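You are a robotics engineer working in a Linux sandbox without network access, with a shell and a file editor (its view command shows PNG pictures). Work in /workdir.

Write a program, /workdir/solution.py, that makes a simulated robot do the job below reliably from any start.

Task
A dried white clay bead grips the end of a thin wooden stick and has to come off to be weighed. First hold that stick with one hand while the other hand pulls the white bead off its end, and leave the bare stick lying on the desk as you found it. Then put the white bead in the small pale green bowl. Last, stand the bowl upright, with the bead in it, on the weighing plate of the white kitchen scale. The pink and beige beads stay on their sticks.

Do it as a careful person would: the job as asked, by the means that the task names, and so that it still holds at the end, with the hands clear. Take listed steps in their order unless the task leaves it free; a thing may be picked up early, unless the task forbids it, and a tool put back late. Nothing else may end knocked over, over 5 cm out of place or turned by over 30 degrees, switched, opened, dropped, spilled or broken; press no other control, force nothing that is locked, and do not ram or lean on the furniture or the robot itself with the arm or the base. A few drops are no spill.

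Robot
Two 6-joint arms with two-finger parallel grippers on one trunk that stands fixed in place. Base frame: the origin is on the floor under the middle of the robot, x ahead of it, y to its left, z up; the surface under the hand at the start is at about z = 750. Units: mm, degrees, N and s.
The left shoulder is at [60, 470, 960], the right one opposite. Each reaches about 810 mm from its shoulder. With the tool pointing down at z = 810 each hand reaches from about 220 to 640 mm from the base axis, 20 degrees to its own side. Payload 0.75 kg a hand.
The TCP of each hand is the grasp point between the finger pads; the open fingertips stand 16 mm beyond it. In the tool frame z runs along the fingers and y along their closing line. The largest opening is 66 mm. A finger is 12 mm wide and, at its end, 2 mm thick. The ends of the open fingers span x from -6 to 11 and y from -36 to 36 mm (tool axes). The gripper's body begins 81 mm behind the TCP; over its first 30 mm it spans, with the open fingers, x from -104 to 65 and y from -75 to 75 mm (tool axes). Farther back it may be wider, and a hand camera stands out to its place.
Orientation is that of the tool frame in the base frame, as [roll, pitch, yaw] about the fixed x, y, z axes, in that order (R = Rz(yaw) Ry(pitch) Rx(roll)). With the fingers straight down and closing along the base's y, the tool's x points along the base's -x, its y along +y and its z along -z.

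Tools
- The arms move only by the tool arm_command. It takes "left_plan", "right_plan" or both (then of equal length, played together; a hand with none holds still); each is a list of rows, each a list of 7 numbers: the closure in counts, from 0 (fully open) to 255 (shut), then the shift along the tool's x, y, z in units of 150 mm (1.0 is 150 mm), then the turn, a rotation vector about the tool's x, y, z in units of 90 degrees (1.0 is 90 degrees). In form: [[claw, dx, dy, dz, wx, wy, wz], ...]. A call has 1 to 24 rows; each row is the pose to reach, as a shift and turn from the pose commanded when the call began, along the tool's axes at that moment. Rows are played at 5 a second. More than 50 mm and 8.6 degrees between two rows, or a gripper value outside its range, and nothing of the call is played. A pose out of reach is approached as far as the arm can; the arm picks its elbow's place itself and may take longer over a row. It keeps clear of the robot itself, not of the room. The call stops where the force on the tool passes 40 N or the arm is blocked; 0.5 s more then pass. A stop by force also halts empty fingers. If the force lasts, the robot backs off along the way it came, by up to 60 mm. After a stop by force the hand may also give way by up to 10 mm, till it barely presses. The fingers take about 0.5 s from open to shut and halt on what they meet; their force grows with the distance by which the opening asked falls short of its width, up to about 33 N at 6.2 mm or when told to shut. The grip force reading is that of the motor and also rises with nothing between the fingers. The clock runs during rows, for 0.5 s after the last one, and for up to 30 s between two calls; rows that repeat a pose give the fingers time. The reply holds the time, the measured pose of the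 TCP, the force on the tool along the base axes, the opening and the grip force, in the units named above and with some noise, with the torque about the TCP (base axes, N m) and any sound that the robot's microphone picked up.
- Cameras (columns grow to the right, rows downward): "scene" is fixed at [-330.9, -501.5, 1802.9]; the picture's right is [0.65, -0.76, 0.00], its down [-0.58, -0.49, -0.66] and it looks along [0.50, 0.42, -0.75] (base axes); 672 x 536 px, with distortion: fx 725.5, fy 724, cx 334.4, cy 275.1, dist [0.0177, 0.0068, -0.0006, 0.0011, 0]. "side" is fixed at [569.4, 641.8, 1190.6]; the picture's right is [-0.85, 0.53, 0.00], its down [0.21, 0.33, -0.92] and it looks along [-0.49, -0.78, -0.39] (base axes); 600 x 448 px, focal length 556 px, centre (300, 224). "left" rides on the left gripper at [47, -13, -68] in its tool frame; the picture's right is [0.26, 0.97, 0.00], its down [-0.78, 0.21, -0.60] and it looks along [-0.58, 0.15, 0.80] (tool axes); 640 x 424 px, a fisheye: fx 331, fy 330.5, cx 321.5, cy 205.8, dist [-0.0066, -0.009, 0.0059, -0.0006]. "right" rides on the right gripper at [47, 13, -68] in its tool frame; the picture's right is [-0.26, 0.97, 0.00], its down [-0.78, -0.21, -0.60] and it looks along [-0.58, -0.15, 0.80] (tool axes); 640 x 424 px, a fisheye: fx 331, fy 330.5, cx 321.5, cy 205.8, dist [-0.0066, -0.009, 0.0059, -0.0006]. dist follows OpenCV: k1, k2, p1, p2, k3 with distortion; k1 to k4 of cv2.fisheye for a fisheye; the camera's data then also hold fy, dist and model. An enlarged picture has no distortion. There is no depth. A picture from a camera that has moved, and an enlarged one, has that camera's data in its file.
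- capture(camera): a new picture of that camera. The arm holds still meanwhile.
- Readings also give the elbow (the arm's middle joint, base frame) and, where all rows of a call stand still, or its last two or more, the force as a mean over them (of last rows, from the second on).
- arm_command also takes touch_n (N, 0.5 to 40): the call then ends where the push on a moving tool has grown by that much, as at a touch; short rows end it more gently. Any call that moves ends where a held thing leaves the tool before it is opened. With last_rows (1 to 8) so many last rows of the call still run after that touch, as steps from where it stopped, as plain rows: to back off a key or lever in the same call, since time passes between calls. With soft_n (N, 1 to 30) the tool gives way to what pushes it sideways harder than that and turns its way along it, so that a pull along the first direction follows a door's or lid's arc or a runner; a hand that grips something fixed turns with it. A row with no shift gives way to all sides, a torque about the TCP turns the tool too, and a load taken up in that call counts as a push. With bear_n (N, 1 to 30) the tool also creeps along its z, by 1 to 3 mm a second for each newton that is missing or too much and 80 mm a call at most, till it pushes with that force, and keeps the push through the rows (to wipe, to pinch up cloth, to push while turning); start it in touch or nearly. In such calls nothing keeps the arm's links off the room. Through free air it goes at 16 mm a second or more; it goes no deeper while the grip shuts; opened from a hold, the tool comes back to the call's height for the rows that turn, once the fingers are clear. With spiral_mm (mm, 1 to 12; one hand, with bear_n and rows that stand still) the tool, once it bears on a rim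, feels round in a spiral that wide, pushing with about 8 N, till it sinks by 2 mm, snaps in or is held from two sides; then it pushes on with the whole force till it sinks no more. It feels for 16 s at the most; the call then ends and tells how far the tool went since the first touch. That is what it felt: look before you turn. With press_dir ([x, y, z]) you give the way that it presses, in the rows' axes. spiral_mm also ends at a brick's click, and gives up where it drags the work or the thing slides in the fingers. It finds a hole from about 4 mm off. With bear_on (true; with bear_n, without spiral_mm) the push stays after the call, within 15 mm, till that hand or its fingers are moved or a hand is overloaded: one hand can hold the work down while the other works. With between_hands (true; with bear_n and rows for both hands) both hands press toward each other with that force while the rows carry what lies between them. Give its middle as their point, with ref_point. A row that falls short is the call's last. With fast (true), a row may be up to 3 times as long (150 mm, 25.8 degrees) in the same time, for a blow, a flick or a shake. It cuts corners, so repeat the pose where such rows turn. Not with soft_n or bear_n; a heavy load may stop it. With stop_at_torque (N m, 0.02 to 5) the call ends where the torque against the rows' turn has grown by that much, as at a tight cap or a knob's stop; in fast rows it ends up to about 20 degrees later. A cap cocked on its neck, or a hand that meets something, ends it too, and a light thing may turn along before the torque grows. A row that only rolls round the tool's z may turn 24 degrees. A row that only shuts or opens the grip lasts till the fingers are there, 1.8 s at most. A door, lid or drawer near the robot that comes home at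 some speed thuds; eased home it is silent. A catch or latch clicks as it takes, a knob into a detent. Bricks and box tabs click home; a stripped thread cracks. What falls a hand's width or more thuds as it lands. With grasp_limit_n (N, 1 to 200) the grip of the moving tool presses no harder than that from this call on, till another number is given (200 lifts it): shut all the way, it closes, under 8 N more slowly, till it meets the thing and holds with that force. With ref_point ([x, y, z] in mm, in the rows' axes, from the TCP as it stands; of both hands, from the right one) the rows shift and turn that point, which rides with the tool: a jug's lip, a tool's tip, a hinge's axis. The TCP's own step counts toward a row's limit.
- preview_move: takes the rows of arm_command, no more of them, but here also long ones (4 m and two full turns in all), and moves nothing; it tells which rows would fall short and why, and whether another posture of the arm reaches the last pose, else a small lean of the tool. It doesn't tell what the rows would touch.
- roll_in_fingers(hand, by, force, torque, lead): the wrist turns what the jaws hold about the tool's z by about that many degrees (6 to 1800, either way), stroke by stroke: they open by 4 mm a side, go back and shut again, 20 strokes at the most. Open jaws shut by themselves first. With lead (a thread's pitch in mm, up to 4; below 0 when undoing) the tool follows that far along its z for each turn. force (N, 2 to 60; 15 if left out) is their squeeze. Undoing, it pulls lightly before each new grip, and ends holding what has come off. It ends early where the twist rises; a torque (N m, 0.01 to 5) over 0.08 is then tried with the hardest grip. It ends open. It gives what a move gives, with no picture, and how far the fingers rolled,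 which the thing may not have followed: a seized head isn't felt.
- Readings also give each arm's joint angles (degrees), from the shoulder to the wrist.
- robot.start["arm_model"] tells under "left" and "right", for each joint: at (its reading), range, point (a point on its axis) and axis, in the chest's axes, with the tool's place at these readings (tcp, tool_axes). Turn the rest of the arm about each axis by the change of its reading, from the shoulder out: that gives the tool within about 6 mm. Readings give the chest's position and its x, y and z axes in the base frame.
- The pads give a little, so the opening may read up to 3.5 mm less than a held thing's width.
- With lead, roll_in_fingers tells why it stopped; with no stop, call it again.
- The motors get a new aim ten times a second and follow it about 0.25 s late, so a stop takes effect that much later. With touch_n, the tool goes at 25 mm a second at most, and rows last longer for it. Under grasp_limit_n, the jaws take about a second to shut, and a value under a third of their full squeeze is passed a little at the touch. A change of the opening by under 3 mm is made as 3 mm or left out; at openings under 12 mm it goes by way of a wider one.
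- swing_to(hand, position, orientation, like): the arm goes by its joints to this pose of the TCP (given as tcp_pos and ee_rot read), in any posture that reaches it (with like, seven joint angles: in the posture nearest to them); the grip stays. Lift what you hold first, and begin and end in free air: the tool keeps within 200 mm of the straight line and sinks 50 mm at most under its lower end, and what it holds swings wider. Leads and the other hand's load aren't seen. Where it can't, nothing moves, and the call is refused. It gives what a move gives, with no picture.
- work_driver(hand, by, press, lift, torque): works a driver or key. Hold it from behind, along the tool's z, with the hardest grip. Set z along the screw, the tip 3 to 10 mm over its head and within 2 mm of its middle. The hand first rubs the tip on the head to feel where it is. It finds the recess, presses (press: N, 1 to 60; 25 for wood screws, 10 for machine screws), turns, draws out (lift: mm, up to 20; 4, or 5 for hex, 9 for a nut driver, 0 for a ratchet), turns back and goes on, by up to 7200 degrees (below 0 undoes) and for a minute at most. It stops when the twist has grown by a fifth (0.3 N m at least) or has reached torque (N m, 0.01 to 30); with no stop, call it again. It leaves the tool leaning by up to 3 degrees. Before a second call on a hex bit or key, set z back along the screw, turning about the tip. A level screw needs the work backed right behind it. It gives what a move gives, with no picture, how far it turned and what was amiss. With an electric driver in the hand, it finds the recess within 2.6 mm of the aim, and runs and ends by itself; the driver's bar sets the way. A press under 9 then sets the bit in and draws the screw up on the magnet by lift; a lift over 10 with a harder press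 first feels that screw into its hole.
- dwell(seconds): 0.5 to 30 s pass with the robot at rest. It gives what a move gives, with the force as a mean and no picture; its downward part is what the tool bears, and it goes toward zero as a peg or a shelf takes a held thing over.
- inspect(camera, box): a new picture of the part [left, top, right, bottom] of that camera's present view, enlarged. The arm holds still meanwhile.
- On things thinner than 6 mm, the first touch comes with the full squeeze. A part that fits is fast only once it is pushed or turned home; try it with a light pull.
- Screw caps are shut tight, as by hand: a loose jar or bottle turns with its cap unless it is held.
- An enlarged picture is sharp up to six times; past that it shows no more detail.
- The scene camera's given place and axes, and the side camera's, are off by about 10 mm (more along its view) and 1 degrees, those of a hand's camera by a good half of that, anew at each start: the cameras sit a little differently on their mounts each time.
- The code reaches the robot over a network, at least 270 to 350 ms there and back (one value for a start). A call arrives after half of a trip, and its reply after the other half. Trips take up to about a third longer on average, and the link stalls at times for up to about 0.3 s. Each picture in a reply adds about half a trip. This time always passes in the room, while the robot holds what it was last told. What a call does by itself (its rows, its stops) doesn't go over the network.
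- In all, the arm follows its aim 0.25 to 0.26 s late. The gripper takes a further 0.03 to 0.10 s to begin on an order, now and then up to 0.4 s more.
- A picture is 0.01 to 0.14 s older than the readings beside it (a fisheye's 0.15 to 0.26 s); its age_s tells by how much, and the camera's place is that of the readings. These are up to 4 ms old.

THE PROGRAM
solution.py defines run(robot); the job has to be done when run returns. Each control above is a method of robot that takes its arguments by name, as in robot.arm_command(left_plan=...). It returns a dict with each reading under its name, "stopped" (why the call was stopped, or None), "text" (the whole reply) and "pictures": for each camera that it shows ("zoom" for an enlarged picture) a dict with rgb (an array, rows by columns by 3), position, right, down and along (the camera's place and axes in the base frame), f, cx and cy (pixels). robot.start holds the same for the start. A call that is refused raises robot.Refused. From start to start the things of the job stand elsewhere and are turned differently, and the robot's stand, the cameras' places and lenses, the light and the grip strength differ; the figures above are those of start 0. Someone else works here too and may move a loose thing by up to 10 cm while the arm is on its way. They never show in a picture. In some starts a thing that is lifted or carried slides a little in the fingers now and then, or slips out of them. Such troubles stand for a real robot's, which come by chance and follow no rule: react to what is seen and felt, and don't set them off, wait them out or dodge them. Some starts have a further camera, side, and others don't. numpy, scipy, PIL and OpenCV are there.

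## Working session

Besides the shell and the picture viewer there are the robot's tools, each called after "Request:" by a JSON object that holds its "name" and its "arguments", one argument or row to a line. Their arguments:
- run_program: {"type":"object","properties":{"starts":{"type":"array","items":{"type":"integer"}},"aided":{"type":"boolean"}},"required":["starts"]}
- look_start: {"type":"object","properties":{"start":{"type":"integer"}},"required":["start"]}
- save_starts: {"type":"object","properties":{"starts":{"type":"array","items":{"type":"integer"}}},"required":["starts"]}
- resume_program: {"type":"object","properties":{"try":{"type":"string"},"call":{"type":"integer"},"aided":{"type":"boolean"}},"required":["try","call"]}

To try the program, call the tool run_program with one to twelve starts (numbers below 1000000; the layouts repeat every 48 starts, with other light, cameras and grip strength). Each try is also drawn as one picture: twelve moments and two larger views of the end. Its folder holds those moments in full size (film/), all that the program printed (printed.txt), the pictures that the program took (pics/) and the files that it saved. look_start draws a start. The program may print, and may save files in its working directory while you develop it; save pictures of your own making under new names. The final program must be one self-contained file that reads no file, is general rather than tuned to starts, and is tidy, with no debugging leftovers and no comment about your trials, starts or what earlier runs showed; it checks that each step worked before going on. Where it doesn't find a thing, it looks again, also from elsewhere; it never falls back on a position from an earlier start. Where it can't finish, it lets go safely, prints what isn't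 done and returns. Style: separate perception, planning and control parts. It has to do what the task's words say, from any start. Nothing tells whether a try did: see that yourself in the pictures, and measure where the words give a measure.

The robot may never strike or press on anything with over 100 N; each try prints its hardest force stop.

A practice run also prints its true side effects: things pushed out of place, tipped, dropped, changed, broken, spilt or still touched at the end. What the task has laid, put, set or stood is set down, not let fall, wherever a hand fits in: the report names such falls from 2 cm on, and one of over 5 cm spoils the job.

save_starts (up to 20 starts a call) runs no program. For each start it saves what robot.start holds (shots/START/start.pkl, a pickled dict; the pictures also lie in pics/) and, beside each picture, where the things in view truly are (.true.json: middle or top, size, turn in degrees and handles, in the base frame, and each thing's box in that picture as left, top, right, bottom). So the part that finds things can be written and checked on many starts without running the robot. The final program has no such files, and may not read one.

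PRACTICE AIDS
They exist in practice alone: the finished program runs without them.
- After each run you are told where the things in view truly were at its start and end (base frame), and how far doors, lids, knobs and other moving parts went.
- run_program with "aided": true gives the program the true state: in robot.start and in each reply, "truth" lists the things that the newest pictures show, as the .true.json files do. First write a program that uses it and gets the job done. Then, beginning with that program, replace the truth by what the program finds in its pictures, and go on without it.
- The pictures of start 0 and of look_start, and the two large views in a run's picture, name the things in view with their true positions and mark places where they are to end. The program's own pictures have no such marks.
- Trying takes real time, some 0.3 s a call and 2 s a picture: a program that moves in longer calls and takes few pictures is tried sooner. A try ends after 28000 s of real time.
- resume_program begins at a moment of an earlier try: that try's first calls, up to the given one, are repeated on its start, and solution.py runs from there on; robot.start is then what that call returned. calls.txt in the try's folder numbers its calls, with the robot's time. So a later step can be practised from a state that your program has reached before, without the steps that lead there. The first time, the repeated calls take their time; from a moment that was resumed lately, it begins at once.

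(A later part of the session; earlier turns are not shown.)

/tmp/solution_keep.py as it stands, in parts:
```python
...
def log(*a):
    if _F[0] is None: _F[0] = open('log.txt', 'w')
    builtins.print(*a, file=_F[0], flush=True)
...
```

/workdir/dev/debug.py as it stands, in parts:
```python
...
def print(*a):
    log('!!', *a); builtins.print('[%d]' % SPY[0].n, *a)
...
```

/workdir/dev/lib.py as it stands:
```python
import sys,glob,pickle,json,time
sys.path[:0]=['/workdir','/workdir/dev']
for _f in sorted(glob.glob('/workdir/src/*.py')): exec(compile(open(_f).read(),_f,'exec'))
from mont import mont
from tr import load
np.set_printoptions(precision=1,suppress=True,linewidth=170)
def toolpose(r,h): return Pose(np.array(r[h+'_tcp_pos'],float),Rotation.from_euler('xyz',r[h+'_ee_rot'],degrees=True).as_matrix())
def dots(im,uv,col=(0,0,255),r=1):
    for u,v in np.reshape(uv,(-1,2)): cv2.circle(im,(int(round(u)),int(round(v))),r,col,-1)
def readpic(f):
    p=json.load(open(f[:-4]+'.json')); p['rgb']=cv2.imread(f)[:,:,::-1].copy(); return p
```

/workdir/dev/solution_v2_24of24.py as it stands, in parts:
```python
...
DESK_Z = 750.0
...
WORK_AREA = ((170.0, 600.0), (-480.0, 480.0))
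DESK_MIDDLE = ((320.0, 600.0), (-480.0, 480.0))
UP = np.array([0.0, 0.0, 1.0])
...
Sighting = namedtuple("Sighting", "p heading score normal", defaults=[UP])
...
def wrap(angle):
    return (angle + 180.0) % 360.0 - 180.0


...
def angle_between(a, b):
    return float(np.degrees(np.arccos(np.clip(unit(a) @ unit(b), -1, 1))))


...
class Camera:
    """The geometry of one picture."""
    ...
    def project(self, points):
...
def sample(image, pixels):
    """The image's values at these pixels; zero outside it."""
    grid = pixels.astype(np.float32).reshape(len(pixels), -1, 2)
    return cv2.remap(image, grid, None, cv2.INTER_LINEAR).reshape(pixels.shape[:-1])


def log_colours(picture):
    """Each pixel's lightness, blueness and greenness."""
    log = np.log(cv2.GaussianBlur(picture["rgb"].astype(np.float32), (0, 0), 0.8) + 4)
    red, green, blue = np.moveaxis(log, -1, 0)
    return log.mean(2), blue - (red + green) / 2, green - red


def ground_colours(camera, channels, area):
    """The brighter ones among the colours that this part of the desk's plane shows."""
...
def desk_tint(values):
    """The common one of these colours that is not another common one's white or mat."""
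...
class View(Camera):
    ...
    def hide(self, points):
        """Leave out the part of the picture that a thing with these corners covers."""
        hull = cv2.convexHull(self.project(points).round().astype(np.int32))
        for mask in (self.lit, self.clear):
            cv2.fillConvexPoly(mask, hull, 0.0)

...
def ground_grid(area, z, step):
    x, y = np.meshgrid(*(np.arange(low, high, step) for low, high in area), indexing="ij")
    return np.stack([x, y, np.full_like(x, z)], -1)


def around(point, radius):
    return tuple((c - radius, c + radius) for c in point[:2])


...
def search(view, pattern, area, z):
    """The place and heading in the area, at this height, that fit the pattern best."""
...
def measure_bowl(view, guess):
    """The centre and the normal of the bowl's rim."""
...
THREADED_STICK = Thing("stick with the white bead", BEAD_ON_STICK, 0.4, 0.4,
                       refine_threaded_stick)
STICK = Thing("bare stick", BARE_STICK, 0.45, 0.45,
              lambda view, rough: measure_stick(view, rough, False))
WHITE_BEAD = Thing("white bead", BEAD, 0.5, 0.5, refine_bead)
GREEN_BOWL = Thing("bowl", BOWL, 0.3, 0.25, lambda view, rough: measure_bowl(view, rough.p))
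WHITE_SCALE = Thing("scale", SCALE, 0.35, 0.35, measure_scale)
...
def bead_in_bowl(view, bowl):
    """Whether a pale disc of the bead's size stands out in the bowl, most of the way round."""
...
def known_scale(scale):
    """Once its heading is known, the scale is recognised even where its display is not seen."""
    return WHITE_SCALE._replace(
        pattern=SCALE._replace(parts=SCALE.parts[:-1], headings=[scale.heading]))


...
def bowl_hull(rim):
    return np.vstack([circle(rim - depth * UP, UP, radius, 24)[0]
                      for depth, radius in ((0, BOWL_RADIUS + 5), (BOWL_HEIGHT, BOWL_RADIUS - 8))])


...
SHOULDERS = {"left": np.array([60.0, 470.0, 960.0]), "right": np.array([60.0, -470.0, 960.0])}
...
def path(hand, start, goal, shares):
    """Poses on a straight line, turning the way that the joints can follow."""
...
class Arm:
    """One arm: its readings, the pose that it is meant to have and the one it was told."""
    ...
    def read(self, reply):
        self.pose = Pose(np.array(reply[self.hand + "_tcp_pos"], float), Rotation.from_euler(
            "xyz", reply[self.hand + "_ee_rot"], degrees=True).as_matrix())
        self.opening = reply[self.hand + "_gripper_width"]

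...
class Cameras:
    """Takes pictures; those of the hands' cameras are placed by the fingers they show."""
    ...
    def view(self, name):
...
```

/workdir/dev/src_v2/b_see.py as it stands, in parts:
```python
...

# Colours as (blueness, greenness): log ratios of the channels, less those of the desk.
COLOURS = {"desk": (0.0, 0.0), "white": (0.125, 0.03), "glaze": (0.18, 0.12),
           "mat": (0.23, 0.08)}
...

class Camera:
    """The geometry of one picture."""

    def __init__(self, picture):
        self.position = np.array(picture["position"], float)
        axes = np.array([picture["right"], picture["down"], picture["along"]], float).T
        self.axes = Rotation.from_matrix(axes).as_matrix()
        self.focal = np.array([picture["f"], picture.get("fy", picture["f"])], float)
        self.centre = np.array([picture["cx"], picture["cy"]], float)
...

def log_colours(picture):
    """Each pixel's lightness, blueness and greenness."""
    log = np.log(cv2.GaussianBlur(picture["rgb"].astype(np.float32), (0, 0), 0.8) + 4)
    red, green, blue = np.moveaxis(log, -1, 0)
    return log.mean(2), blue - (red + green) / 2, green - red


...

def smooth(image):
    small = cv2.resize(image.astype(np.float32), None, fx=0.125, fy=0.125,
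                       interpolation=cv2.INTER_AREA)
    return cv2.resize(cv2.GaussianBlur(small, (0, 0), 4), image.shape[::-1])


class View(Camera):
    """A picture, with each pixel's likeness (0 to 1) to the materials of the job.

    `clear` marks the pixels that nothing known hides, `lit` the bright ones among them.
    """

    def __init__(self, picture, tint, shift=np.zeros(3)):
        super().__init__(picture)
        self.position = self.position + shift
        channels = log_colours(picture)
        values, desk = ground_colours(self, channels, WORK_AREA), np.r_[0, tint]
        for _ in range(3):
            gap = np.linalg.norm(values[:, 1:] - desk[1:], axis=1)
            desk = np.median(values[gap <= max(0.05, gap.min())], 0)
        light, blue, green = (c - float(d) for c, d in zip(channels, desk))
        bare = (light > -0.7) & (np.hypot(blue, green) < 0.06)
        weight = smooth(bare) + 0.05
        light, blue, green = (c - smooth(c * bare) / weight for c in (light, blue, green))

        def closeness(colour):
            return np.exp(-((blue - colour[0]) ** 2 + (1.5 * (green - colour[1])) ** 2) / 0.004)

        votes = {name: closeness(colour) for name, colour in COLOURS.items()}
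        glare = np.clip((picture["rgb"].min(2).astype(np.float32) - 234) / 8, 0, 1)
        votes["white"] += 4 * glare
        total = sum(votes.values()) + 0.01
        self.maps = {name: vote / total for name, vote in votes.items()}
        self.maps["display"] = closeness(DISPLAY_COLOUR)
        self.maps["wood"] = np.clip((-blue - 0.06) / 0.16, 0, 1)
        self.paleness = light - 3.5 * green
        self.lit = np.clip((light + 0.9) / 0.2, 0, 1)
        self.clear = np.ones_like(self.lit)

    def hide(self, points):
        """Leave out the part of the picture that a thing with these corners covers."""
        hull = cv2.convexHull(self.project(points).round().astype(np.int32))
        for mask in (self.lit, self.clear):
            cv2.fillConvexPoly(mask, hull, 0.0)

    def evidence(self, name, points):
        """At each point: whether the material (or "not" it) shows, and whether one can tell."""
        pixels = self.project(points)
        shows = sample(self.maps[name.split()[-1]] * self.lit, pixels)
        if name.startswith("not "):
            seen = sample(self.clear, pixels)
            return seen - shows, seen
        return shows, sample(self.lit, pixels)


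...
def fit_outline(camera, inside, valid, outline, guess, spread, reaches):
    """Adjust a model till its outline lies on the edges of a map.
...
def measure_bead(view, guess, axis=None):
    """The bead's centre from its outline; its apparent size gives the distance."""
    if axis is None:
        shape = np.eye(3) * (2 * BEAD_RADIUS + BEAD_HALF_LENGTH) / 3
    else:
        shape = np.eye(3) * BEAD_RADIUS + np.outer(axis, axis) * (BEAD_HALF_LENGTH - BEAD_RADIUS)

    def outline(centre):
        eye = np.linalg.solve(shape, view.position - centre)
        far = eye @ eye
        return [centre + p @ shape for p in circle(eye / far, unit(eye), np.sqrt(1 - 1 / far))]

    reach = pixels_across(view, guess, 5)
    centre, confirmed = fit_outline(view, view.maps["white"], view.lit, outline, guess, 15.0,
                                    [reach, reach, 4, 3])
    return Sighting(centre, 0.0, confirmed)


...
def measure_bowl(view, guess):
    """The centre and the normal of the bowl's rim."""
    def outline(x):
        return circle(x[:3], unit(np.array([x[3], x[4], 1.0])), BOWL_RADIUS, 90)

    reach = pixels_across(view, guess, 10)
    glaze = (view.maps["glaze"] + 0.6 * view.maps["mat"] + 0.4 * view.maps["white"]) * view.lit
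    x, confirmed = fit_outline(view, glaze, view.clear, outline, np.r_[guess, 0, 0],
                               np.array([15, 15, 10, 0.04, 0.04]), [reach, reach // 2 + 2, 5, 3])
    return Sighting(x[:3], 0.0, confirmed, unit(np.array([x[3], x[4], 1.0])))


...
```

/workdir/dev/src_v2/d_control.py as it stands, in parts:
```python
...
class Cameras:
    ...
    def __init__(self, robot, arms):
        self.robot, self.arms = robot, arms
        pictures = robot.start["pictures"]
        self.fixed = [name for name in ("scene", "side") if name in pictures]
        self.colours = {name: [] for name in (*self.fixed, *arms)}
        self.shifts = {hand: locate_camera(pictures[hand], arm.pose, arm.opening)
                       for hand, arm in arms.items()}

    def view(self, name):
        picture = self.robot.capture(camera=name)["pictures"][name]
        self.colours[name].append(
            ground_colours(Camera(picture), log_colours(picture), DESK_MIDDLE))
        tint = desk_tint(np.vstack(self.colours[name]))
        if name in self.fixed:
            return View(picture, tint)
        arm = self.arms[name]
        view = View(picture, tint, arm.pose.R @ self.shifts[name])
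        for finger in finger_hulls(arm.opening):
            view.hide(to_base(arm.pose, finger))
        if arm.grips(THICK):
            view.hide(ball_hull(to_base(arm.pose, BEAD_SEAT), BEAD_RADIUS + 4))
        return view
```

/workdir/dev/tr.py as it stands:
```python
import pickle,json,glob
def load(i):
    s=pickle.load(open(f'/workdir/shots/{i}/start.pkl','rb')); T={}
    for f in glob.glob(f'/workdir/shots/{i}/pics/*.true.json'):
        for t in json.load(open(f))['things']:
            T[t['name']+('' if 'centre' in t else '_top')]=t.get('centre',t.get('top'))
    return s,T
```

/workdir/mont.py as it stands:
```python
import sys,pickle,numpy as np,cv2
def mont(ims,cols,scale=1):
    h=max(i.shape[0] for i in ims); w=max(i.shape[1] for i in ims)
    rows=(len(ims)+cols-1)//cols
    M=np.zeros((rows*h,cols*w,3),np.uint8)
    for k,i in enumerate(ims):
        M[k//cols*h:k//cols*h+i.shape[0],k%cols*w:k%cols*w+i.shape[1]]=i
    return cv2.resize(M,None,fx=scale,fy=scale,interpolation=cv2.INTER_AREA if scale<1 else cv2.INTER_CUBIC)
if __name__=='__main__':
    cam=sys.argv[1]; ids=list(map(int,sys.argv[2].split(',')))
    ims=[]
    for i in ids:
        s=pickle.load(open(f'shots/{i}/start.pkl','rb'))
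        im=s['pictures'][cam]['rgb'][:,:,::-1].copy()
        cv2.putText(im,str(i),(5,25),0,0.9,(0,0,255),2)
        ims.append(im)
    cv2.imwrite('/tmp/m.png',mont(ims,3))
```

Request:
{"name": "run_program", "arguments": {
  "starts": [296],
  "aided": true
}}

```text
start 296: the program ran to its end; ended at 22 s after 17 calls; force stops 0; side effects: none; picture: runs/029_start296/film.png
truly, at the start (base frame, mm): white bead stick middle [333.0, 86.0, 756.0], turned -90.0 degrees; white clay bead middle [296.0, 71.0, 760.0], turned -90.0 degrees; bead bowl top [327.0, -205.0, 757.0], turned 73.0 degrees; bead bowl middle [327.0, -205.0, 767.0], turned 73.0 degrees; kitchen scale pan top [328.0, 300.0, 768.0], turned -90.0 degrees; kitchen scale middle [310.0, 300.0, 759.0], turned -90.0 degrees; kitchen scale tare button middle [247.0, 261.0, 769.0], slid to -0.0 (shut 0.0, open 2.0); blue clay ball middle [465.0, 335.0, 769.0]; pointed clay offcut middle [485.0, 71.0, 755.0]; tablet next key middle [557.0, -268.0, 852.0], slid to -0.0 (shut 0.0, open 1.0); tablet back key middle [545.0, -256.0, 827.0], slid to -0.0 (shut 0.0, open 1.0); black clay ball middle [538.0, 325.0, 765.0]; white work tile middle [495.0, 360.0, 753.0], turned -88.0 degrees; lamp head middle [652.0, -90.0, 1115.0], turned to 15.0 degrees (shut 0.0, open 30.0); tablet power key middle [527.0, -237.0, 787.0], slid to -0.0 (shut 0.0, open 1.0); clay trimming middle [455.0, 6.0, 754.0], turned -90.0 degrees
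truly, at the end (base frame, mm): white bead stick middle [333.0, 86.0, 756.0], turned -90.0 degrees; white clay bead middle [296.0, 71.0, 760.0], turned -90.0 degrees; bead bowl top [327.0, -205.0, 757.0], turned 73.0 degrees; bead bowl middle [327.0, -205.0, 767.0], turned 73.0 degrees; kitchen scale pan top [328.0, 300.0, 768.0], turned -90.0 degrees; kitchen scale middle [310.0, 300.0, 759.0], turned -90.0 degrees; kitchen scale tare button middle [247.0, 261.0, 769.0], slid to -0.0 (shut 0.0, open 2.0); tablet power key middle [527.0, -237.0, 787.0], slid to -0.0 (shut 0.0, open 1.0); blue clay ball middle [465.0, 335.0, 769.0]; tablet back key middle [545.0, -256.0, 827.0], slid to -0.0 (shut 0.0, open 1.0); tablet next key middle [557.0, -268.0, 852.0], slid to -0.0 (shut 0.0, open 1.0); green modelling tool middle [483.0, -28.0, 756.0], turned 37.0 degrees; steel detail rod middle [544.0, -70.0, 756.0], turned 36.0 degrees; clay trimming middle [455.0, 6.0, 754.0], turned -90.0 degrees; white work tile middle [495.0, 360.0, 753.0], turned -88.0 degrees; pink tablet case middle [578.0, -162.0, 756.0], turned -136.0 degrees
truly, parts that move: kitchen scale tare button slides from 0 (shut) to 2 (open) mm: -0 at the start, -0 to -0 on the way, -0 at the end; tablet next key slides from 0 (shut) to 1 (open) mm: -0 at the start, -0 to -0 on the way, -0 at the end; tablet back key slides from 0 (shut) to 1 (open) mm: -0 at the start, -0 to -0 on the way, -0 at the end; lamp head turns from 0 (shut) to 30 (open) degrees: 15 at the start, 15 to 15 on the way, 15 at the end; tablet power key slides from 0 (shut) to 1 (open) mm: -0 at the start, -0 to -0 on the way, -0 at the end
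cap (424, 640, 3) mean 188 clipped 0.54 p10 69
cap (424, 640, 3) mean 192 clipped 0.57 p10 73
cap (424, 640, 3) mean 189 clipped 0.55 p10 70
zoom (640, 640, 3) mean 245 clipped 0.89 p10 231
zoom (640, 640, 3) mean 201 clipped 0.60 p10 76
cap 110 (424, 640, 3) mean 189 clipped 0.54 p10 65
cap 70 (424, 640, 3) mean 187 clipped 0.47 p10 60
cap 40 (424, 640, 3) mean 195 clipped 0.56 p10 64
zoom (640, 640, 3) mean 219 clipped 0.52 p10 90
```

```bash
cd /workdir && cp dev/solution_v2_24of24.py solution.py && python3 - <<'E'
import cv2,numpy as np,glob
fs=sorted(glob.glob('runs/029_start296/pics/*.png')); fs=[f for f in fs if '/000' not in f]
print([f.split('/')[-1] for f in fs])
fs=[f for f in fs][-6:]
ims=[cv2.resize(cv2.imread(f),(400,265),interpolation=cv2.INTER_AREA) for f in fs]
cv2.imwrite('/tmp/m.png',np.vstack([np.hstack(ims[:3]),np.hstack(ims[3:])]))
E
```

```text
['004_right.png', '006_right.png', '009_right.png', '011_zoom.png', '012_zoom.png', '015_right.png', '017_right.png', '019_right.png', '020_zoom.png']
```

View /tmp/m.png

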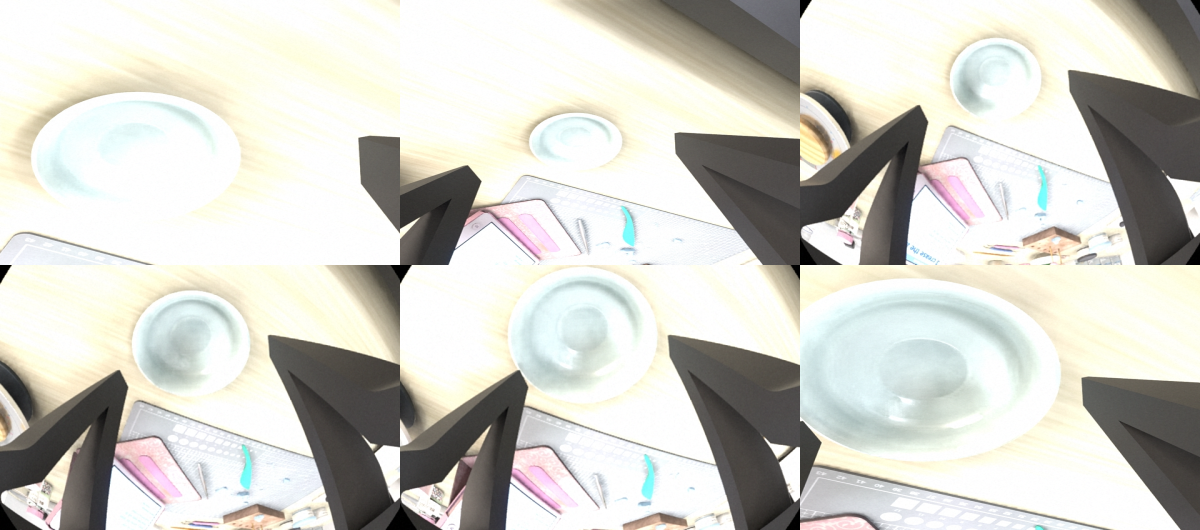

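```bash
cd /workdir && cat dev/debug.py | sed -n 1,70p; grep -v " mv \| grip " runs/020_start44/log.txt | cut -c1-140 | head -50; ls -d runs/01[6-9]* runs/020* | tr '\n' ' '; nproc
```

```text
# ---- debugging only ----
import pickle, sys, traceback, builtins
np.set_printoptions(precision=1, suppress=True, linewidth=200)
LOG = []
_F = [None]
def log(*a):
    if _F[0] is None: _F[0] = open('log.txt', 'w')
    builtins.print(*a, file=_F[0], flush=True)
def print(*a):
    log('!!', *a); builtins.print('[%d]' % SPY[0].n, *a)
class Spy:
    def __init__(s, robot):
        s.r = robot; s.start = robot.start; s.Refused = robot.Refused; s.n = 0; s.last = robot.start; SPY[0] = s
    def __getattr__(s, name):
        def call(**kw):
            r = getattr(s.r, name)(**kw); s.n += 1
            if 'left_tcp_pos' in r: s.last = r
            LOG.append((s.n, name, kw, {k: v for k, v in r.items() if k != 'pictures'}))
            if r.get('stopped'): log('   STOP', s.n, r['stopped'], [r[h + '_force'] for h in SHOULDERS])
            return r
        return call
SPY = [None]
_move = Motion.move
def show(m, hands, tag):
    L = SPY[0].last
    for h in hands:
        a = m.arms[h]
        log(f"  {SPY[0].n:3d} {tag} t={L['t']:.0f} {h[0]}", a.pose.p, 'e', a.pose.p - a.aim.p, 'F', L[h + '_force'], 'w', a.opening, 'q', joints_of(h, a.pose).round().astype(int))
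def move(s, goals, *a, **kw):
    _move(s, goals, *a, **kw); show(s, goals, 'mv')
Motion.move = move
_grip = Motion.grip
def grip(s, hand, *a, **kw):
    _grip(s, hand, *a, **kw); log(f"  {SPY[0].n:3d} grip", hand, a, 'w', s.arms[hand].opening, 'g', SPY[0].last[hand + '_grasp_force'])
Motion.grip = grip
def sight(view, thing, point, radius):
    r = search(view, thing.pattern, around(point, radius), point[2]); g = thing.refine(view, r)
    ok = r.p[0] <= thing.back and r.score >= thing.fit and g.score >= thing.outline and abs(g.p[2] - r.p[2]) < 15 + 0.13 * np.linalg.norm(r.p - view.position)
    log(f"  {SPY[0].n:3d} {'see' if ok else 'MISS'} {thing.name}", g.p, 'h %.1f fit %.2f out %.2f' % (g.heading, r.score, g.score), g.normal[:2] * 57, '' if ok else r.p)
    return g if ok else None
def _wrap(name):
    f = globals()[name]
    def w(*a):
        g = f(*a)
        if sys._getframe(1).f_code.co_name in ('hover_bowl', 'put_bead', 'weigh_bowl'): log(f"  {SPY[0].n:3d} {name}", g.p, 'd', g.p - (a[1].p if hasattr(a[1], 'p') else a[1]), 'out %.2f' % g.score, g.normal[:2] * 57)
        return g
    globals()[name] = w
_wrap('measure_bowl')
_vac = vacated
def vacated(*a):
    r = _vac(*a); log('  vacated %.3f' % r); return r
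def _trace(cls, name):
    f = getattr(cls, name)
    def w(s, *a):
        log('>>', name, *[getattr(x, 'name', x) for x in a]); return f(s, *a)
    setattr(cls, name, w)
for _n in 'pull_bead return_stick put_bead weigh_bowl take_bead draw_bead catch_stick fetch_bead relay_bowl pick_bowl carry_bowl set_bowl_down lay_stick'.split(): _trace(Job, _n)
_run = run
def run(robot):
    pickle.dump({k: v for k, v in robot.start.items() if k != 'pictures'}, open('start.pkl', 'wb'))
    try: _run(Spy(robot))
    finally: pickle.dump(LOG, open('log.pkl', 'wb'))
>> pull_bead
    4 see bowl [ 261.2 -228.9  787.2] h 0.0 fit 0.72 out 0.86 [ 2.1 -3.5] 
    8 see stick with the white bead [286.   25.8 757.2] h 23.1 fit 0.80 out 1.00 [0. 0.] 
   11 see stick with the white bead [293.6  26.7 759.9] h 22.3 fit 0.77 out 1.00 [0. 0.] 
   13 see stick with the white bead [295.2  26.3 761.1] h 22.4 fit 0.79 out 1.00 [0. 0.] 
>> take_bead
   24 see white bead [343.3   2.8 813.5] h 0.0 fit 0.89 out 1.00 [0. 0.] 
   26 see white bead [343.    1.3 813.1] h 0.0 fit 0.90 out 1.00 [0. 0.] 
   28 see white bead [342.8   0.3 813.2] h 0.0 fit 0.91 out 1.00 [0. 0.] 
>> draw_bead
>> return_stick
>> lay_stick
   44 see bare stick [321.1  41.5 750.6] h 22.6 fit 0.73 out 0.73 [0. 0.] 
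>> put_bead
   47 see bowl [ 268.5 -237.   785.3] h 0.0 fit 0.59 out 0.67 [ 0.6 -3.5] 
   49 see bowl [ 269.1 -237.2  785.5] h 0.0 fit 0.57 out 0.52 [ 0.  -3.1] 
   52 measure_bowl [ 269.1 -240.2  784.2] d [-0.  -3.  -1.3] out 0.47 [ 0.7 -2.8]
   58 see bowl [ 260.2 -228.9  786.2] h 0.0 fit 0.66 out 1.00 [ 2.  -3.6] 
>> weigh_bowl
   60 see bowl [ 259.3 -229.2  784.7] h 0.0 fit 0.67 out 1.00 [ 2.  -3.4] 
>> relay_bowl right
>> pick_bowl right
   64 see bowl [ 260.1 -231.   781.1] h 0.0 fit 0.68 out 1.00 [ 2.5 -3.1] 
   66 see bowl [ 263.3 -234.8  781. ] h 0.0 fit 0.68 out 0.93 [ 1.8 -2.7] 
   69 see bowl [ 262.5 -235.8  780.2] h 0.0 fit 0.60 out 0.77 [ 1.4 -3.4] 
   73 measure_bowl [ 260.9 -234.7  797. ] d [-0.9  1.6 -1. ] out 0.53 [-0.1 -3.2]
>> carry_bowl [ 255. -110.  750.]
   75 measure_bowl [ 254.6 -110.5  799.1] d [-0.4  0.7  0.2] out 0.52 [-0.7 -3.3]
>> set_bowl_down
   83 see bowl [ 251.2 -103.1  786.5] h 0.0 fit 0.66 out 0.99 [ 2.7 -2.7] 
   87 see scale [317.2 249.5 765. ] h 0.5 fit 0.73 out 0.84 [0. 0.] 
   88 see scale [325.2 246.5 767.4] h 0.8 fit 0.73 out 0.88 [0. 0.] 
   90 see scale [323.8 252.7 765.7] h 1.5 fit 0.67 out 0.57 [0. 0.] 
>> pick_bowl left
   92 see bowl [ 260.5 -105.1  786.9] h 0.0 fit 0.67 out 1.00 [3.  0.2] 
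   94 see bowl [ 263.9 -105.1  787.2] h 0.0 fit 0.63 out 0.73 [2.8 0.5] 
   99 see bowl [ 264.9 -105.3  788. ] h 0.0 fit 0.50 out 0.48 [2.8 0.3] 
  106 measure_bowl [ 264.1 -104.5  807.2] d [-0.   0.8  2. ] out 0.32 [ 1.6 -0.6]
>> carry_bowl [323.8 252.7 768. ]
  110 measure_bowl [303.3 127.4 805.7] d [-1.  -0.7 -1.5] out 0.33 [ 1.4 -0.6]
  113 measure_bowl [303.3 129.  823.8] d [0.1 0.1 0.8] out 0.33 [ 2.1 -1.1]
  115 measure_bowl [322.6 251.4 825.9] d [-0.   0.4 -0.6] out 0.27 [1.1 0.3]
  vacated 0.000
>> set_bowl_down
  123 see bowl [311.2 250.8 797.8] h 0.0 fit 0.70 out 0.67 [3.  1.7] 
  123 see scale [314.6 248.5 765.5] h 0.3 fit 0.53 out 0.81 [0. 0.] 
runs/016_start12 runs/016_start16 runs/016_start17 runs/016_start30 runs/016_start32 runs/016_start33 runs/017_start32 runs/017_start34 runs/017_start35 runs/017_start36 runs/017_start37 runs/017_start38 runs/018_start30 runs/019_start17 runs/020_start12 runs/020_start16 runs/020_start32 runs/020_start39 runs/020_start40 runs/020_start41 runs/020_start42 runs/020_start43 runs/020_start44 runs/020_start45 runs/020_start46 runs/020_start47 2
```

```bash
cd /workdir && cat > dev/dazzle.py <<'E'
"""dazzle.py TARGET 'runs glob' [-v]: replay logged sightings with the hand cameras overexposed.
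TARGET = level of the desk's lowest channel (0: leave as is). Dumps /tmp/dz_TARGET.pkl"""
exec(open('/workdir/dev/lib.py').read())
import re,os,collections
from multiprocessing import Pool
cv2.setNumThreads(1)
THINGS={t.name:t for t in (THREADED_STICK,STICK,WHITE_BEAD,GREEN_BOWL,WHITE_SCALE)}
def desk_level(pic):
    v=sample(pic['rgb'].min(2).astype(np.float32),Camera(pic).project(ground_grid(((230,450),(-480,480)),750,5.0)))
    return np.median(v[v>0.6*np.percentile(v,95)])
def lit(pic,g):
    p=dict(pic)
    if g!=1: p['rgb']=np.clip(pic['rgb']*np.float32(g),0,254).astype(np.uint8)
    return p
def views(run,target):
    L=pickle.load(open(run+'/log.pkl','rb')); start=pickle.load(open(run+'/start.pkl','rb'))
    files=[f for f in sorted(glob.glob(run+'/pics/*.png')) if not f.split('/')[-1].startswith('000')]
    pics={f.split('_')[-1][:-4]:readpic(f) for f in glob.glob(run+'/pics/000*.png')}
    gain={c:(target/desk_level(p) if target and c in SHOULDERS else 1) for c,p in pics.items()}
    start['pictures']={c:lit(p,gain[c]) for c,p in pics.items()}
    class R:
        def capture(s,camera): return {'pictures':{camera:s.pic}}
    r=R(); r.start=start; arms={h:Arm(h,start) for h in SHOULDERS}; cams=Cameras(r,arms); k=0
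    for n,name,kw,rep in L:
        if name=='arm_command':
            for h,a in arms.items():
                a.read(rep)
                if h+'_plan' in kw: a.claw=round(kw[h+'_plan'][-1][0])
        elif name=='capture':
            c=kw['camera']; r.pic=lit(readpic(files[k]),gain[c]); k+=1
            if c in SHOULDERS: yield n,c,cams.view(c),r.pic,cams
def refs(run):
    out=collections.defaultdict(list)
    for l in open(run+'/log.txt'):
        m=re.match(r'\s*(\d+) (see|measure_bowl) ?([a-z ]*?) ?\[([^\]]*)\](?: h (\S+))?',l)
        if m: out[int(m[1])].append((m[3] or 'held',np.array(m[4].split(),float),float(m[5] or 0)))
    return out
def one(a):
    run,target=a; ref=refs(run); res=[]; bowl=None
    for n,c,v,pic,cams in views(run,target):
        for name,p,h in ref.get(n,[]):
            d=np.linalg.norm(p-v.position); fill=None
            if name=='held':
                g=measure_bowl(v,p+[2,-2,1]); r=g; ok=g.score>0.15
            else:
                t=THINGS[name]; q=p+[12,-9,0]
                if name=='scale':
                    if bowl is not None: v.hide(bowl_hull(bowl))
                    if d<205: t=known_scale(Sighting(p,h,0))
                r=search(v,t.pattern,around(q,100 if d>215 else 55),p[2]); g=t.refine(v,r)
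                ok=r.score>=t.fit and g.score>=t.outline and abs(g.p[2]-r.p[2])<15+0.13*d
                if name=='bowl':
                    bowl=p
                    if d>150 and ok: fill=bool(bead_in_bowl(v,g))
            res.append(dict(run=run,n=n,cam=c,name=name,d=d,ok=ok,fit=r.score,out=g.score,e=g.p-p,dh=wrap(2*(g.heading-h))/2,fill=fill,tilt=angle_between(g.normal,UP)))
    return res
if __name__=='__main__':
    target=int(sys.argv[1]); runs=sorted(sum((glob.glob(g) for g in sys.argv[2].split()),[]))
    res=sum(Pool(2).map(one,[(r,target) for r in runs],1),[])
    pickle.dump(res,open('/tmp/dz_%d.pkl'%target,'wb'))
    base={(r['run'],r['n'],r['name']):r for r in pickle.load(open('/workdir/dev/dz_base.pkl','rb'))} if os.path.exists('/workdir/dev/dz_base.pkl') else {}
    G=collections.defaultdict(list)
    for r in res: G[r['name'][:11],'far' if r['d']>215 else 'mid' if r['d']>150 else 'near'].append(r)
    for k,rs in sorted(G.items()):
        ok=[r for r in rs if r['ok']]; e=np.array([np.hypot(*r['e'][:2]) for r in ok]+[0]); z=np.array([abs(r['e'][2]) for r in ok]+[0])
        f=[(r['fill'],base.get((r['run'],r['n'],r['name']),r)['fill']) for r in ok if r['fill'] is not None]
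        print('%-11s %-4s n%3d miss%3d  xy %.1f/%4.1f z %.1f/%4.1f >5:%2d  fit %.2f out %.2f'%(*k,len(rs),len(rs)-len(ok),np.percentile(e,80),e.max(),np.percentile(z,80),z.max(),(np.hypot(e,z)>5).sum(),np.percentile([r['fit'] for r in rs],20),np.percentile([r['out'] for r in rs],20)),
              'fill lost %d/%d false %d'%(sum(b is True and not a for a,b in f),sum(b is True for a,b in f),sum(a and b is False for a,b in f)) if f else '')
    if '-v' in sys.argv:
        for r in res:
            if not r['ok'] or np.linalg.norm(r['e'])>8: print(r['run'][5:],r['n'],r['name'],'d%d'%r['d'],r['ok'],'fit %.2f out %.2f'%(r['fit'],r['out']),r['e'])
E
time python3 dev/dazzle.py 0 'runs/020*' && cp /tmp/dz_0.pkl dev/dz_base.pkl && echo && python3 dev/dazzle.py 255 'runs/020*'
```

```text
bare stick  far  n 12 miss  0  xy 2.7/ 2.7 z 0.0/ 0.0 >5: 0  fit 0.78 out 0.78 
bowl        far  n 67 miss  0  xy 0.1/ 1.3 z 0.1/ 4.3 >5: 0  fit 0.63 out 0.70 fill lost 0/55 false 0
bowl        mid  n 42 miss  0  xy 0.0/ 0.1 z 0.0/ 0.1 >5: 0  fit 0.65 out 0.82 fill lost 0/42 false 0
bowl        near n 84 miss  0  xy 0.1/ 4.8 z 0.0/ 8.0 >5: 1  fit 0.53 out 0.48 
held        near n122 miss  1  xy 0.1/ 6.3 z 0.1/ 6.0 >5: 1  fit 0.36 out 0.36 
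scale       far  n 32 miss  0  xy 0.1/ 0.1 z 0.1/ 0.1 >5: 0  fit 0.55 out 0.73 
scale       mid  n 20 miss  0  xy 0.0/ 0.1 z 0.0/ 0.1 >5: 0  fit 0.71 out 0.58 
stick with  far  n 12 miss  0  xy 0.1/ 1.4 z 0.2/ 2.1 >5: 0  fit 0.79 out 1.00 
stick with  mid  n  1 miss  0  xy 0.0/ 0.0 z 0.0/ 0.0 >5: 0  fit 0.80 out 1.00 
stick with  near n 24 miss  0  xy 0.1/ 0.1 z 0.0/ 0.0 >5: 0  fit 0.81 out 1.00 
white bead  mid  n  4 miss  0  xy 0.1/ 0.1 z 0.0/ 0.1 >5: 0  fit 0.90 out 0.99 
white bead  near n 40 miss  0  xy 0.1/ 0.1 z 0.0/ 0.1 >5: 0  fit 0.92 out 0.94 

bare stick  far  n 12 miss 11  xy 2.2/ 2.7 z 0.0/ 0.0 >5: 0  fit 0.17 out 0.16 
bowl        far  n 67 miss 23  xy 9.9/16.0 z 24.2/37.9 >5:37  fit 0.01 out 0.00 fill lost 0/37 false 1
bowl        mid  n 42 miss 24  xy 10.5/12.1 z 31.6/38.1 >5:14  fit 0.00 out 0.00 fill lost 4/18 false 0
bowl        near n 84 miss 46  xy 6.6/11.4 z 14.9/30.8 >5:22  fit 0.00 out 0.00 
held        near n122 miss 77  xy 7.0/10.1 z 6.5/10.7 >5:19  fit 0.00 out 0.00 
scale       far  n 32 miss 26  xy 0.2/ 0.3 z 0.5/ 0.5 >5: 0  fit 0.06 out 0.47 
scale       mid  n 20 miss 15  xy 0.2/ 0.5 z 0.4/ 0.5 >5: 0  fit 0.15 out 0.35 
stick with  far  n 12 miss  6  xy 1.4/ 3.9 z 2.7/ 7.1 >5: 1  fit 0.18 out 0.59 
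stick with  mid  n  1 miss  1  xy 0.0/ 0.0 z 0.0/ 0.0 >5: 0  fit 0.28 out 1.00 
stick with  near n 24 miss 11  xy 0.4/ 0.8 z 1.2/ 2.3 >5: 0  fit 0.19 out 1.00 
white bead  mid  n  4 miss  4  xy 0.0/ 0.0 z 0.0/ 0.0 >5: 0  fit 0.30 out 0.24 
white bead  near n 40 miss 33  xy 1.4/ 2.4 z 2.3/ 4.2 >5: 0  fit 0.27 out 0.29 
real	0m41.435s
user	1m17.999s
sys	0m1.848s
```

```bash
cd /workdir && python3 dev/dazzle.py 228 'runs/020*' > /tmp/old228.txt; cat > /tmp/oldtint.py <<'E'
exec(open('/workdir/dev/lib.py').read())
out={}
for d in sorted(glob.glob('shots/*')):
    for f in glob.glob(d+'/pics/000_*.png'):
        pic=readpic(f); out[f]=desk_tint(ground_colours(Camera(pic),log_colours(pic),DESK_MIDDLE))
pickle.dump(out,open('dev/old_tints.pkl','wb'))
a=np.array(list(out.values()))*100; print(len(a),np.percentile(a,[0,1,10,50,90,99,100],axis=0).T)
E
python3 /tmp/oldtint.py; cat /tmp/old228.txt
```

```text
592 [[-29.  -22.2 -17.  -11.   -6.    1.   13. ]
 [-23.  -11.   -7.   -3.    1.    6.1  10. ]]
bare stick  far  n 12 miss  5  xy 2.7/ 4.0 z 0.0/ 0.0 >5: 0  fit 0.30 out 0.30 
bowl        far  n 67 miss  7  xy 4.0/11.9 z 13.2/23.4 >5:22  fit 0.56 out 0.52 fill lost 1/50 false 0
bowl        mid  n 42 miss  4  xy 3.0/11.7 z 4.0/31.2 >5: 7  fit 0.52 out 0.56 fill lost 0/38 false 0
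bowl        near n 84 miss  9  xy 2.3/ 7.2 z 2.5/19.0 >5:11  fit 0.46 out 0.36 
held        near n122 miss 11  xy 3.8/ 9.7 z 3.1/ 8.3 >5:22  fit 0.27 out 0.27 
scale       far  n 32 miss  8  xy 0.7/ 0.8 z 0.7/ 1.0 >5: 0  fit 0.32 out 0.73 
scale       mid  n 20 miss  2  xy 0.5/ 0.8 z 0.3/ 0.6 >5: 0  fit 0.51 out 0.57 
stick with  far  n 12 miss  2  xy 0.8/ 1.8 z 1.4/ 4.0 >5: 0  fit 0.73 out 1.00 
stick with  mid  n  1 miss  0  xy 0.4/ 0.4 z 0.9/ 1.2 >5: 0  fit 0.82 out 1.00 
stick with  near n 24 miss  5  xy 0.2/ 0.8 z 0.4/ 0.9 >5: 0  fit 0.55 out 1.00 
white bead  mid  n  4 miss  2  xy 1.0/ 1.4 z 1.9/ 2.6 >5: 0  fit 0.48 out 0.39 
white bead  near n 40 miss 16  xy 0.9/ 9.4 z 1.5/15.1 >5: 3  fit 0.41 out 0.47 
```

```bash
cd /workdir && python3 - <<'E'
import re
p='src/b_see.py'; s=open(p).read()
a=s.index('def log_colours(picture):'); b=s.index('def smooth(image):')
s=s[:a]+'''def log_channels(picture):
    return np.log(cv2.GaussianBlur(picture["rgb"].astype(np.float32), (0, 0), 0.8) + 4)


def ramp(value, low, high):
    return np.clip((value - low) / (high - low), 0, 1)


def clipping(log):
    return ramp(np.exp(log) - 4, 245, 251)


def deviation(log, clipped, colour):
    """Lightness, blueness and greenness beyond this colour's.

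    A clipped channel may be brighter than it reads, and is taken to be as bright as suits.
    """
    rest = log - np.float32(colour) @ TO_CHANNELS
    top = np.maximum(np.maximum(rest[..., :1], rest[..., 1:2]), rest[..., 2:])
    return (rest + clipped * (top - rest)) @ TO_COLOUR


def likeness(log, clipped, colour):
    _, blue, green = np.moveaxis(deviation(log, clipped, colour), -1, 0)
    return np.exp(-(blue ** 2 + (1.5 * green) ** 2) / 0.004)


def ground_samples(camera, log, area):
    """The brighter ones among the pixels that show this part of the desk's plane."""
    columns, rows = camera.project(ground_grid(area, DESK_Z, 5.0)).reshape(-1, 2).astype(int).T
    seen = (columns > 0) & (columns < log.shape[1]) & (rows > 0) & (rows < log.shape[0])
    values = log[rows[seen], columns[seen]] if seen.sum() > 200 else log[::4, ::4].reshape(-1, 3)
    light = values.mean(1)
    return values[light > np.percentile(light, 90) - 0.55]


def tint_merits(values):
    """For each of the TINTS: how well the materials explain these pixels if the desk has it."""
    some = values[::len(values) // 300 + 1]
    explained = sum(share * likeness(some, clipping(some), TINTS[:, None] + COLOURS[name])
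                    for name, share in SHARES.items())
    return np.log(explained + 0.02).mean(1) * len(values)


'''+s[b:]
a=s.index('COLOURS = {"desk"'); b=s.index('class Camera:')
s=s[:s.index('# Colours as (blueness')]+'''# A colour is (lightness, blueness, greenness), made from the logarithms of the channels.
TO_COLOUR = np.float32([[1 / 3, -0.5, -1], [1 / 3, -0.5, 1], [1 / 3, 1, 0]])
TO_CHANNELS = np.linalg.inv(TO_COLOUR)
# The materials' colours less the desk's, and how common they are on it.
COLOURS = {"desk": (0, 0, 0), "white": (0, 0.125, 0.03), "glaze": (0, 0.18, 0.12),
           "mat": (0, 0.23, 0.08)}
SHARES = {"desk": 1.0, "white": 0.2, "mat": 0.5}
DISPLAY_COLOUR = (0, 0.11, 0.105)
# The colours that the desk itself may have in a camera.
TINTS = np.array([(0, blue, green) for blue in np.arange(-0.46, 0.25, 0.02)
                  for green in np.arange(-0.26, 0.23, 0.02)])


'''+s[b:]
a=s.index('class View(Camera):'); b=s.index('    def hide(self, points):')
s=s[:a]+'''class View(Camera):
    """A picture, with each pixel's likeness (0 to 1) to the materials of the job.

    `clear` marks the pixels that nothing known hides, `lit` the bright ones among them.
    `dazzle` tells whether the desk is overexposed. If so, `blank` marks the burnt-out
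    pixels, which may be of any material, and `sheen` also those that are nearly so.
    """

    def __init__(self, picture, tint, shift=np.zeros(3)):
        super().__init__(picture)
        self.position = self.position + shift
        log = log_channels(picture)
        values = ground_samples(self, log, WORK_AREA)
        self.dazzle = float(ramp(clipping(values).max(1).mean(), 0.12, 0.25))
        clipped, desk = self.dazzle * clipping(log), tint
        for _ in range(3):
            off = deviation(values, self.dazzle * clipping(values), desk)
            gap = np.hypot(off[:, 1], off[:, 2])
            desk = desk + np.median(off[gap <= max(0.05, gap.min())], 0)
        off = deviation(log, clipped, desk)
        bare = ((off[..., 0] > -0.7) & (np.hypot(off[..., 1], off[..., 2]) < 0.06))[..., None]
        weight = smooth(bare)[..., None] + 0.05
        log = log - (np.float32(desk) + smooth(off * bare) / weight) @ TO_CHANNELS

        darkest = picture["rgb"].min(2).astype(np.float32)
        self.blank = self.dazzle * ramp(darkest, 243, 251)
        self.sheen = self.dazzle * ramp(darkest, 210, 251)
        votes = {name: likeness(log, clipped, colour) for name, colour in COLOURS.items()}
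        votes["white"] += 4 * (1 - self.dazzle) * ramp(darkest, 234, 242)
        total = sum(votes.values()) + 0.01
        self.maps = {name: (1 - self.blank) * vote / total for name, vote in votes.items()}
        self.maps["display"] = likeness(log, clipped, DISPLAY_COLOUR)
        colour = log @ TO_COLOUR
        light, blue, green = np.moveaxis(colour - smooth(colour * bare) / weight * self.dazzle,
                                         -1, 0)
        self.maps["wood"] = ramp(-blue, 0.06, 0.22)
        self.paleness = light - 3.5 * green
        self.lit = ramp(light, -0.9, -0.7)
        self.clear = np.ones_like(self.lit)

    def whiteness(self):
        return (1 + self.dazzle) * self.maps["white"] + self.sheen

'''+s[b:]
s=s.replace('image.shape[::-1])','image.shape[1::-1])')
s=s.replace('''        return shows, sample(self.lit, pixels)''','''        if name != "wood":
            shows += 0.7 * sample(self.blank * self.lit, pixels)
        return shows, sample(self.lit, pixels)''')
s=s.replace('fit_outline(view, view.maps["white"], view.lit','fit_outline(view, view.whiteness(), view.lit')
s=s.replace('''    glaze = (view.maps["glaze"] + 0.6 * view.maps["mat"] + 0.4 * view.maps["white"]) * view.lit
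''','''    glaze = (view.maps["glaze"] + 0.6 * view.maps["mat"] + 0.4 * view.maps["white"]) * view.lit
    glaze = np.maximum(glaze, view.sheen)
''')
open(p,'w').write(s)
p='src/d_control.py'; s=open(p).read()
s=s.replace('''        self.colours = {name: [] for name in (*self.fixed, *arms)}
''','''        self.merits = {name: 0.0 for name in (*self.fixed, *arms)}
''')
s=s.replace('''        self.colours[name].append(
            ground_colours(Camera(picture), log_colours(picture), DESK_MIDDLE))
        tint = desk_tint(np.vstack(self.colours[name]))
''','''        self.merits[name] += tint_merits(
            ground_samples(Camera(picture), log_channels(picture), DESK_MIDDLE))
        tint = TINTS[self.merits[name].argmax()]
''')
open(p,'w').write(s)
E
cat > /tmp/newtint.py <<'E'
exec(open('/workdir/dev/lib.py').read())
old=pickle.load(open('dev/old_tints.pkl','rb')); t0=time.time(); D=[]
for f,o in old.items():
    pic=readpic(f); t=TINTS[tint_merits(ground_samples(Camera(pic),log_channels(pic),DESK_MIDDLE)).argmax()][1:]
    d=np.linalg.norm(t-o); D.append(d)
    if d>0.045: print(f,o*100,t*100)
print(np.percentile(D,[50,90,99])*100,(time.time()-t0)/len(D))
E
python3 /tmp/newtint.py; python3 dev/dazzle.py 0 'runs/020*' -v
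```

```text
shots/226/pics/000_right.png [13. 10.] [-8.  4.]
shots/231/pics/000_side.png [-17.  -6.] [-22.  -8.]
shots/24/pics/000_right.png [11.  7.] [-10.  -0.]
shots/254/pics/000_side.png [-5. -1.] [-12.  -4.]
shots/274/pics/000_scene.png [-14.  -2.] [-8. -0.]
shots/279/pics/000_right.png [-11. -23.] [-18. -10.]
shots/288/pics/000_side.png [-9. -2.] [-2. -0.]
shots/296/pics/000_right.png [0. 0.] [-18.  -6.]
shots/35/pics/000_side.png [-2. -2.] [-24. -10.]
shots/39/pics/000_side.png [-7.  0.] [-12.  -2.]
shots/45/pics/000_side.png [-11.  -1.] [-16.  -2.]
[1.4 2.2 7.3] 0.03472996120517318
bare stick  far  n 12 miss  0  xy 2.7/ 2.7 z 0.0/ 0.0 >5: 0  fit 0.78 out 0.78 
bowl        far  n 67 miss  0  xy 0.1/ 1.3 z 0.1/ 4.3 >5: 0  fit 0.63 out 0.70 fill lost 0/55 false 0
bowl        mid  n 42 miss  0  xy 0.1/ 0.1 z 0.1/ 0.3 >5: 0  fit 0.65 out 0.84 fill lost 0/42 false 0
bowl        near n 84 miss  0  xy 0.1/ 4.8 z 0.0/ 8.0 >5: 1  fit 0.54 out 0.48 
held        near n122 miss  1  xy 0.3/ 9.5 z 0.2/ 6.2 >5: 4  fit 0.36 out 0.36 
scale       far  n 32 miss  0  xy 0.1/ 0.1 z 0.1/ 0.1 >5: 0  fit 0.55 out 0.73 
scale       mid  n 20 miss  0  xy 0.0/ 0.1 z 0.0/ 0.1 >5: 0  fit 0.71 out 0.58 
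stick with  far  n 12 miss  0  xy 0.1/ 1.3 z 0.2/ 2.0 >5: 0  fit 0.79 out 1.00 
stick with  mid  n  1 miss  0  xy 0.0/ 0.0 z 0.0/ 0.0 >5: 0  fit 0.80 out 1.00 
stick with  near n 24 miss  0  xy 0.1/ 0.1 z 0.0/ 0.1 >5: 0  fit 0.81 out 1.00 
white bead  mid  n  4 miss  0  xy 0.1/ 0.1 z 0.0/ 0.1 >5: 0  fit 0.90 out 0.99 
white bead  near n 40 miss  0  xy 0.1/ 0.1 z 0.0/ 0.1 >5: 0  fit 0.92 out 0.94 
020_start32 92 held d104 True fit 0.49 out 0.49 [-2.1 -8.7 -5.7]
020_start32 285 held d106 True fit 0.50 out 0.50 [-2.3 -9.2 -6.2]
020_start32 461 bowl d125 True fit 0.44 out 0.27 [ 0.  -4.8  8. ]
020_start32 466 held d114 True fit 0.27 out 0.27 [-6.2  0.9 -6. ]
020_start43 76 held d63 False fit 0.12 out 0.12 [-3.6 -3.3  3.3]
```

```bash
cd /workdir && python3 dev/dazzle.py 228 'runs/020*'; echo; python3 dev/dazzle.py 255 'runs/020*'
```

```text
bare stick  far  n 12 miss  1  xy 2.7/ 4.0 z 0.0/ 0.0 >5: 0  fit 0.66 out 0.66 
bowl        far  n 67 miss  2  xy 1.8/105.7 z 2.9/18.9 >5: 7  fit 0.64 out 0.68 fill lost 2/54 false 0
bowl        mid  n 42 miss  1  xy 0.5/ 2.5 z 1.2/ 2.1 >5: 0  fit 0.67 out 0.78 fill lost 1/41 false 0
bowl        near n 84 miss  3  xy 0.6/ 4.5 z 0.9/ 8.7 >5: 1  fit 0.52 out 0.46 
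held        near n122 miss 15  xy 2.2/34.9 z 3.4/14.4 >5:20  fit 0.17 out 0.17 
scale       far  n 32 miss  5  xy 11.7/37.4 z 3.4/21.8 >5: 7  fit 0.37 out 0.63 
scale       mid  n 20 miss  3  xy 1.0/ 3.8 z 1.2/ 3.1 >5: 0  fit 0.36 out 0.47 
stick with  far  n 12 miss  2  xy 5.0/ 9.9 z 12.7/20.9 >5: 7  fit 0.50 out 0.97 
stick with  mid  n  1 miss  0  xy 1.5/ 1.9 z 4.7/ 5.8 >5: 1  fit 0.55 out 1.00 
stick with  near n 24 miss  5  xy 0.7/ 1.8 z 1.9/ 5.3 >5: 1  fit 0.44 out 1.00 
white bead  mid  n  4 miss  2  xy 2.7/ 2.8 z 6.1/ 6.7 >5: 2  fit 0.60 out 0.40 
white bead  near n 40 miss 12  xy 1.6/ 2.5 z 3.0/ 4.2 >5: 0  fit 0.52 out 0.55 

bare stick  far  n 12 miss  0  xy 4.1/ 5.6 z 0.0/ 0.0 >5: 1  fit 0.62 out 0.62 
bowl        far  n 67 miss 28  xy 3.4/ 6.8 z 6.4/21.8 >5:10  fit 0.66 out 0.00 fill lost 2/34 false 0
bowl        mid  n 42 miss  4  xy 0.7/ 2.8 z 1.6/ 2.1 >5: 0  fit 0.65 out 0.58 fill lost 1/38 false 0
bowl        near n 84 miss 14  xy 0.8/22.1 z 1.1/14.5 >5: 3  fit 0.51 out 0.32 
held        near n122 miss 28  xy 3.9/17.6 z 4.7/19.3 >5:26  fit 0.14 out 0.14 
scale       far  n 32 miss 17  xy 11.2/37.4 z 17.2/22.9 >5: 6  fit 0.37 out 0.26 
scale       mid  n 20 miss 15  xy 1.6/ 2.6 z 1.7/ 1.9 >5: 0  fit 0.29 out 0.34 
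stick with  far  n 12 miss  2  xy 10.6/11.4 z 18.2/21.1 >5:10  fit 0.44 out 0.57 
stick with  mid  n  1 miss  1  xy 0.0/ 0.0 z 0.0/ 0.0 >5: 0  fit 0.33 out 0.75 
stick with  near n 24 miss  6  xy 2.1/ 2.8 z 6.4/ 8.1 >5: 8  fit 0.37 out 0.97 
white bead  mid  n  4 miss  4  xy 0.0/ 0.0 z 0.0/ 0.0 >5: 0  fit 0.69 out 0.00 
white bead  near n 40 miss 26  xy 1.8/ 2.6 z 4.1/ 5.5 >5: 2  fit 0.60 out 0.00 
```

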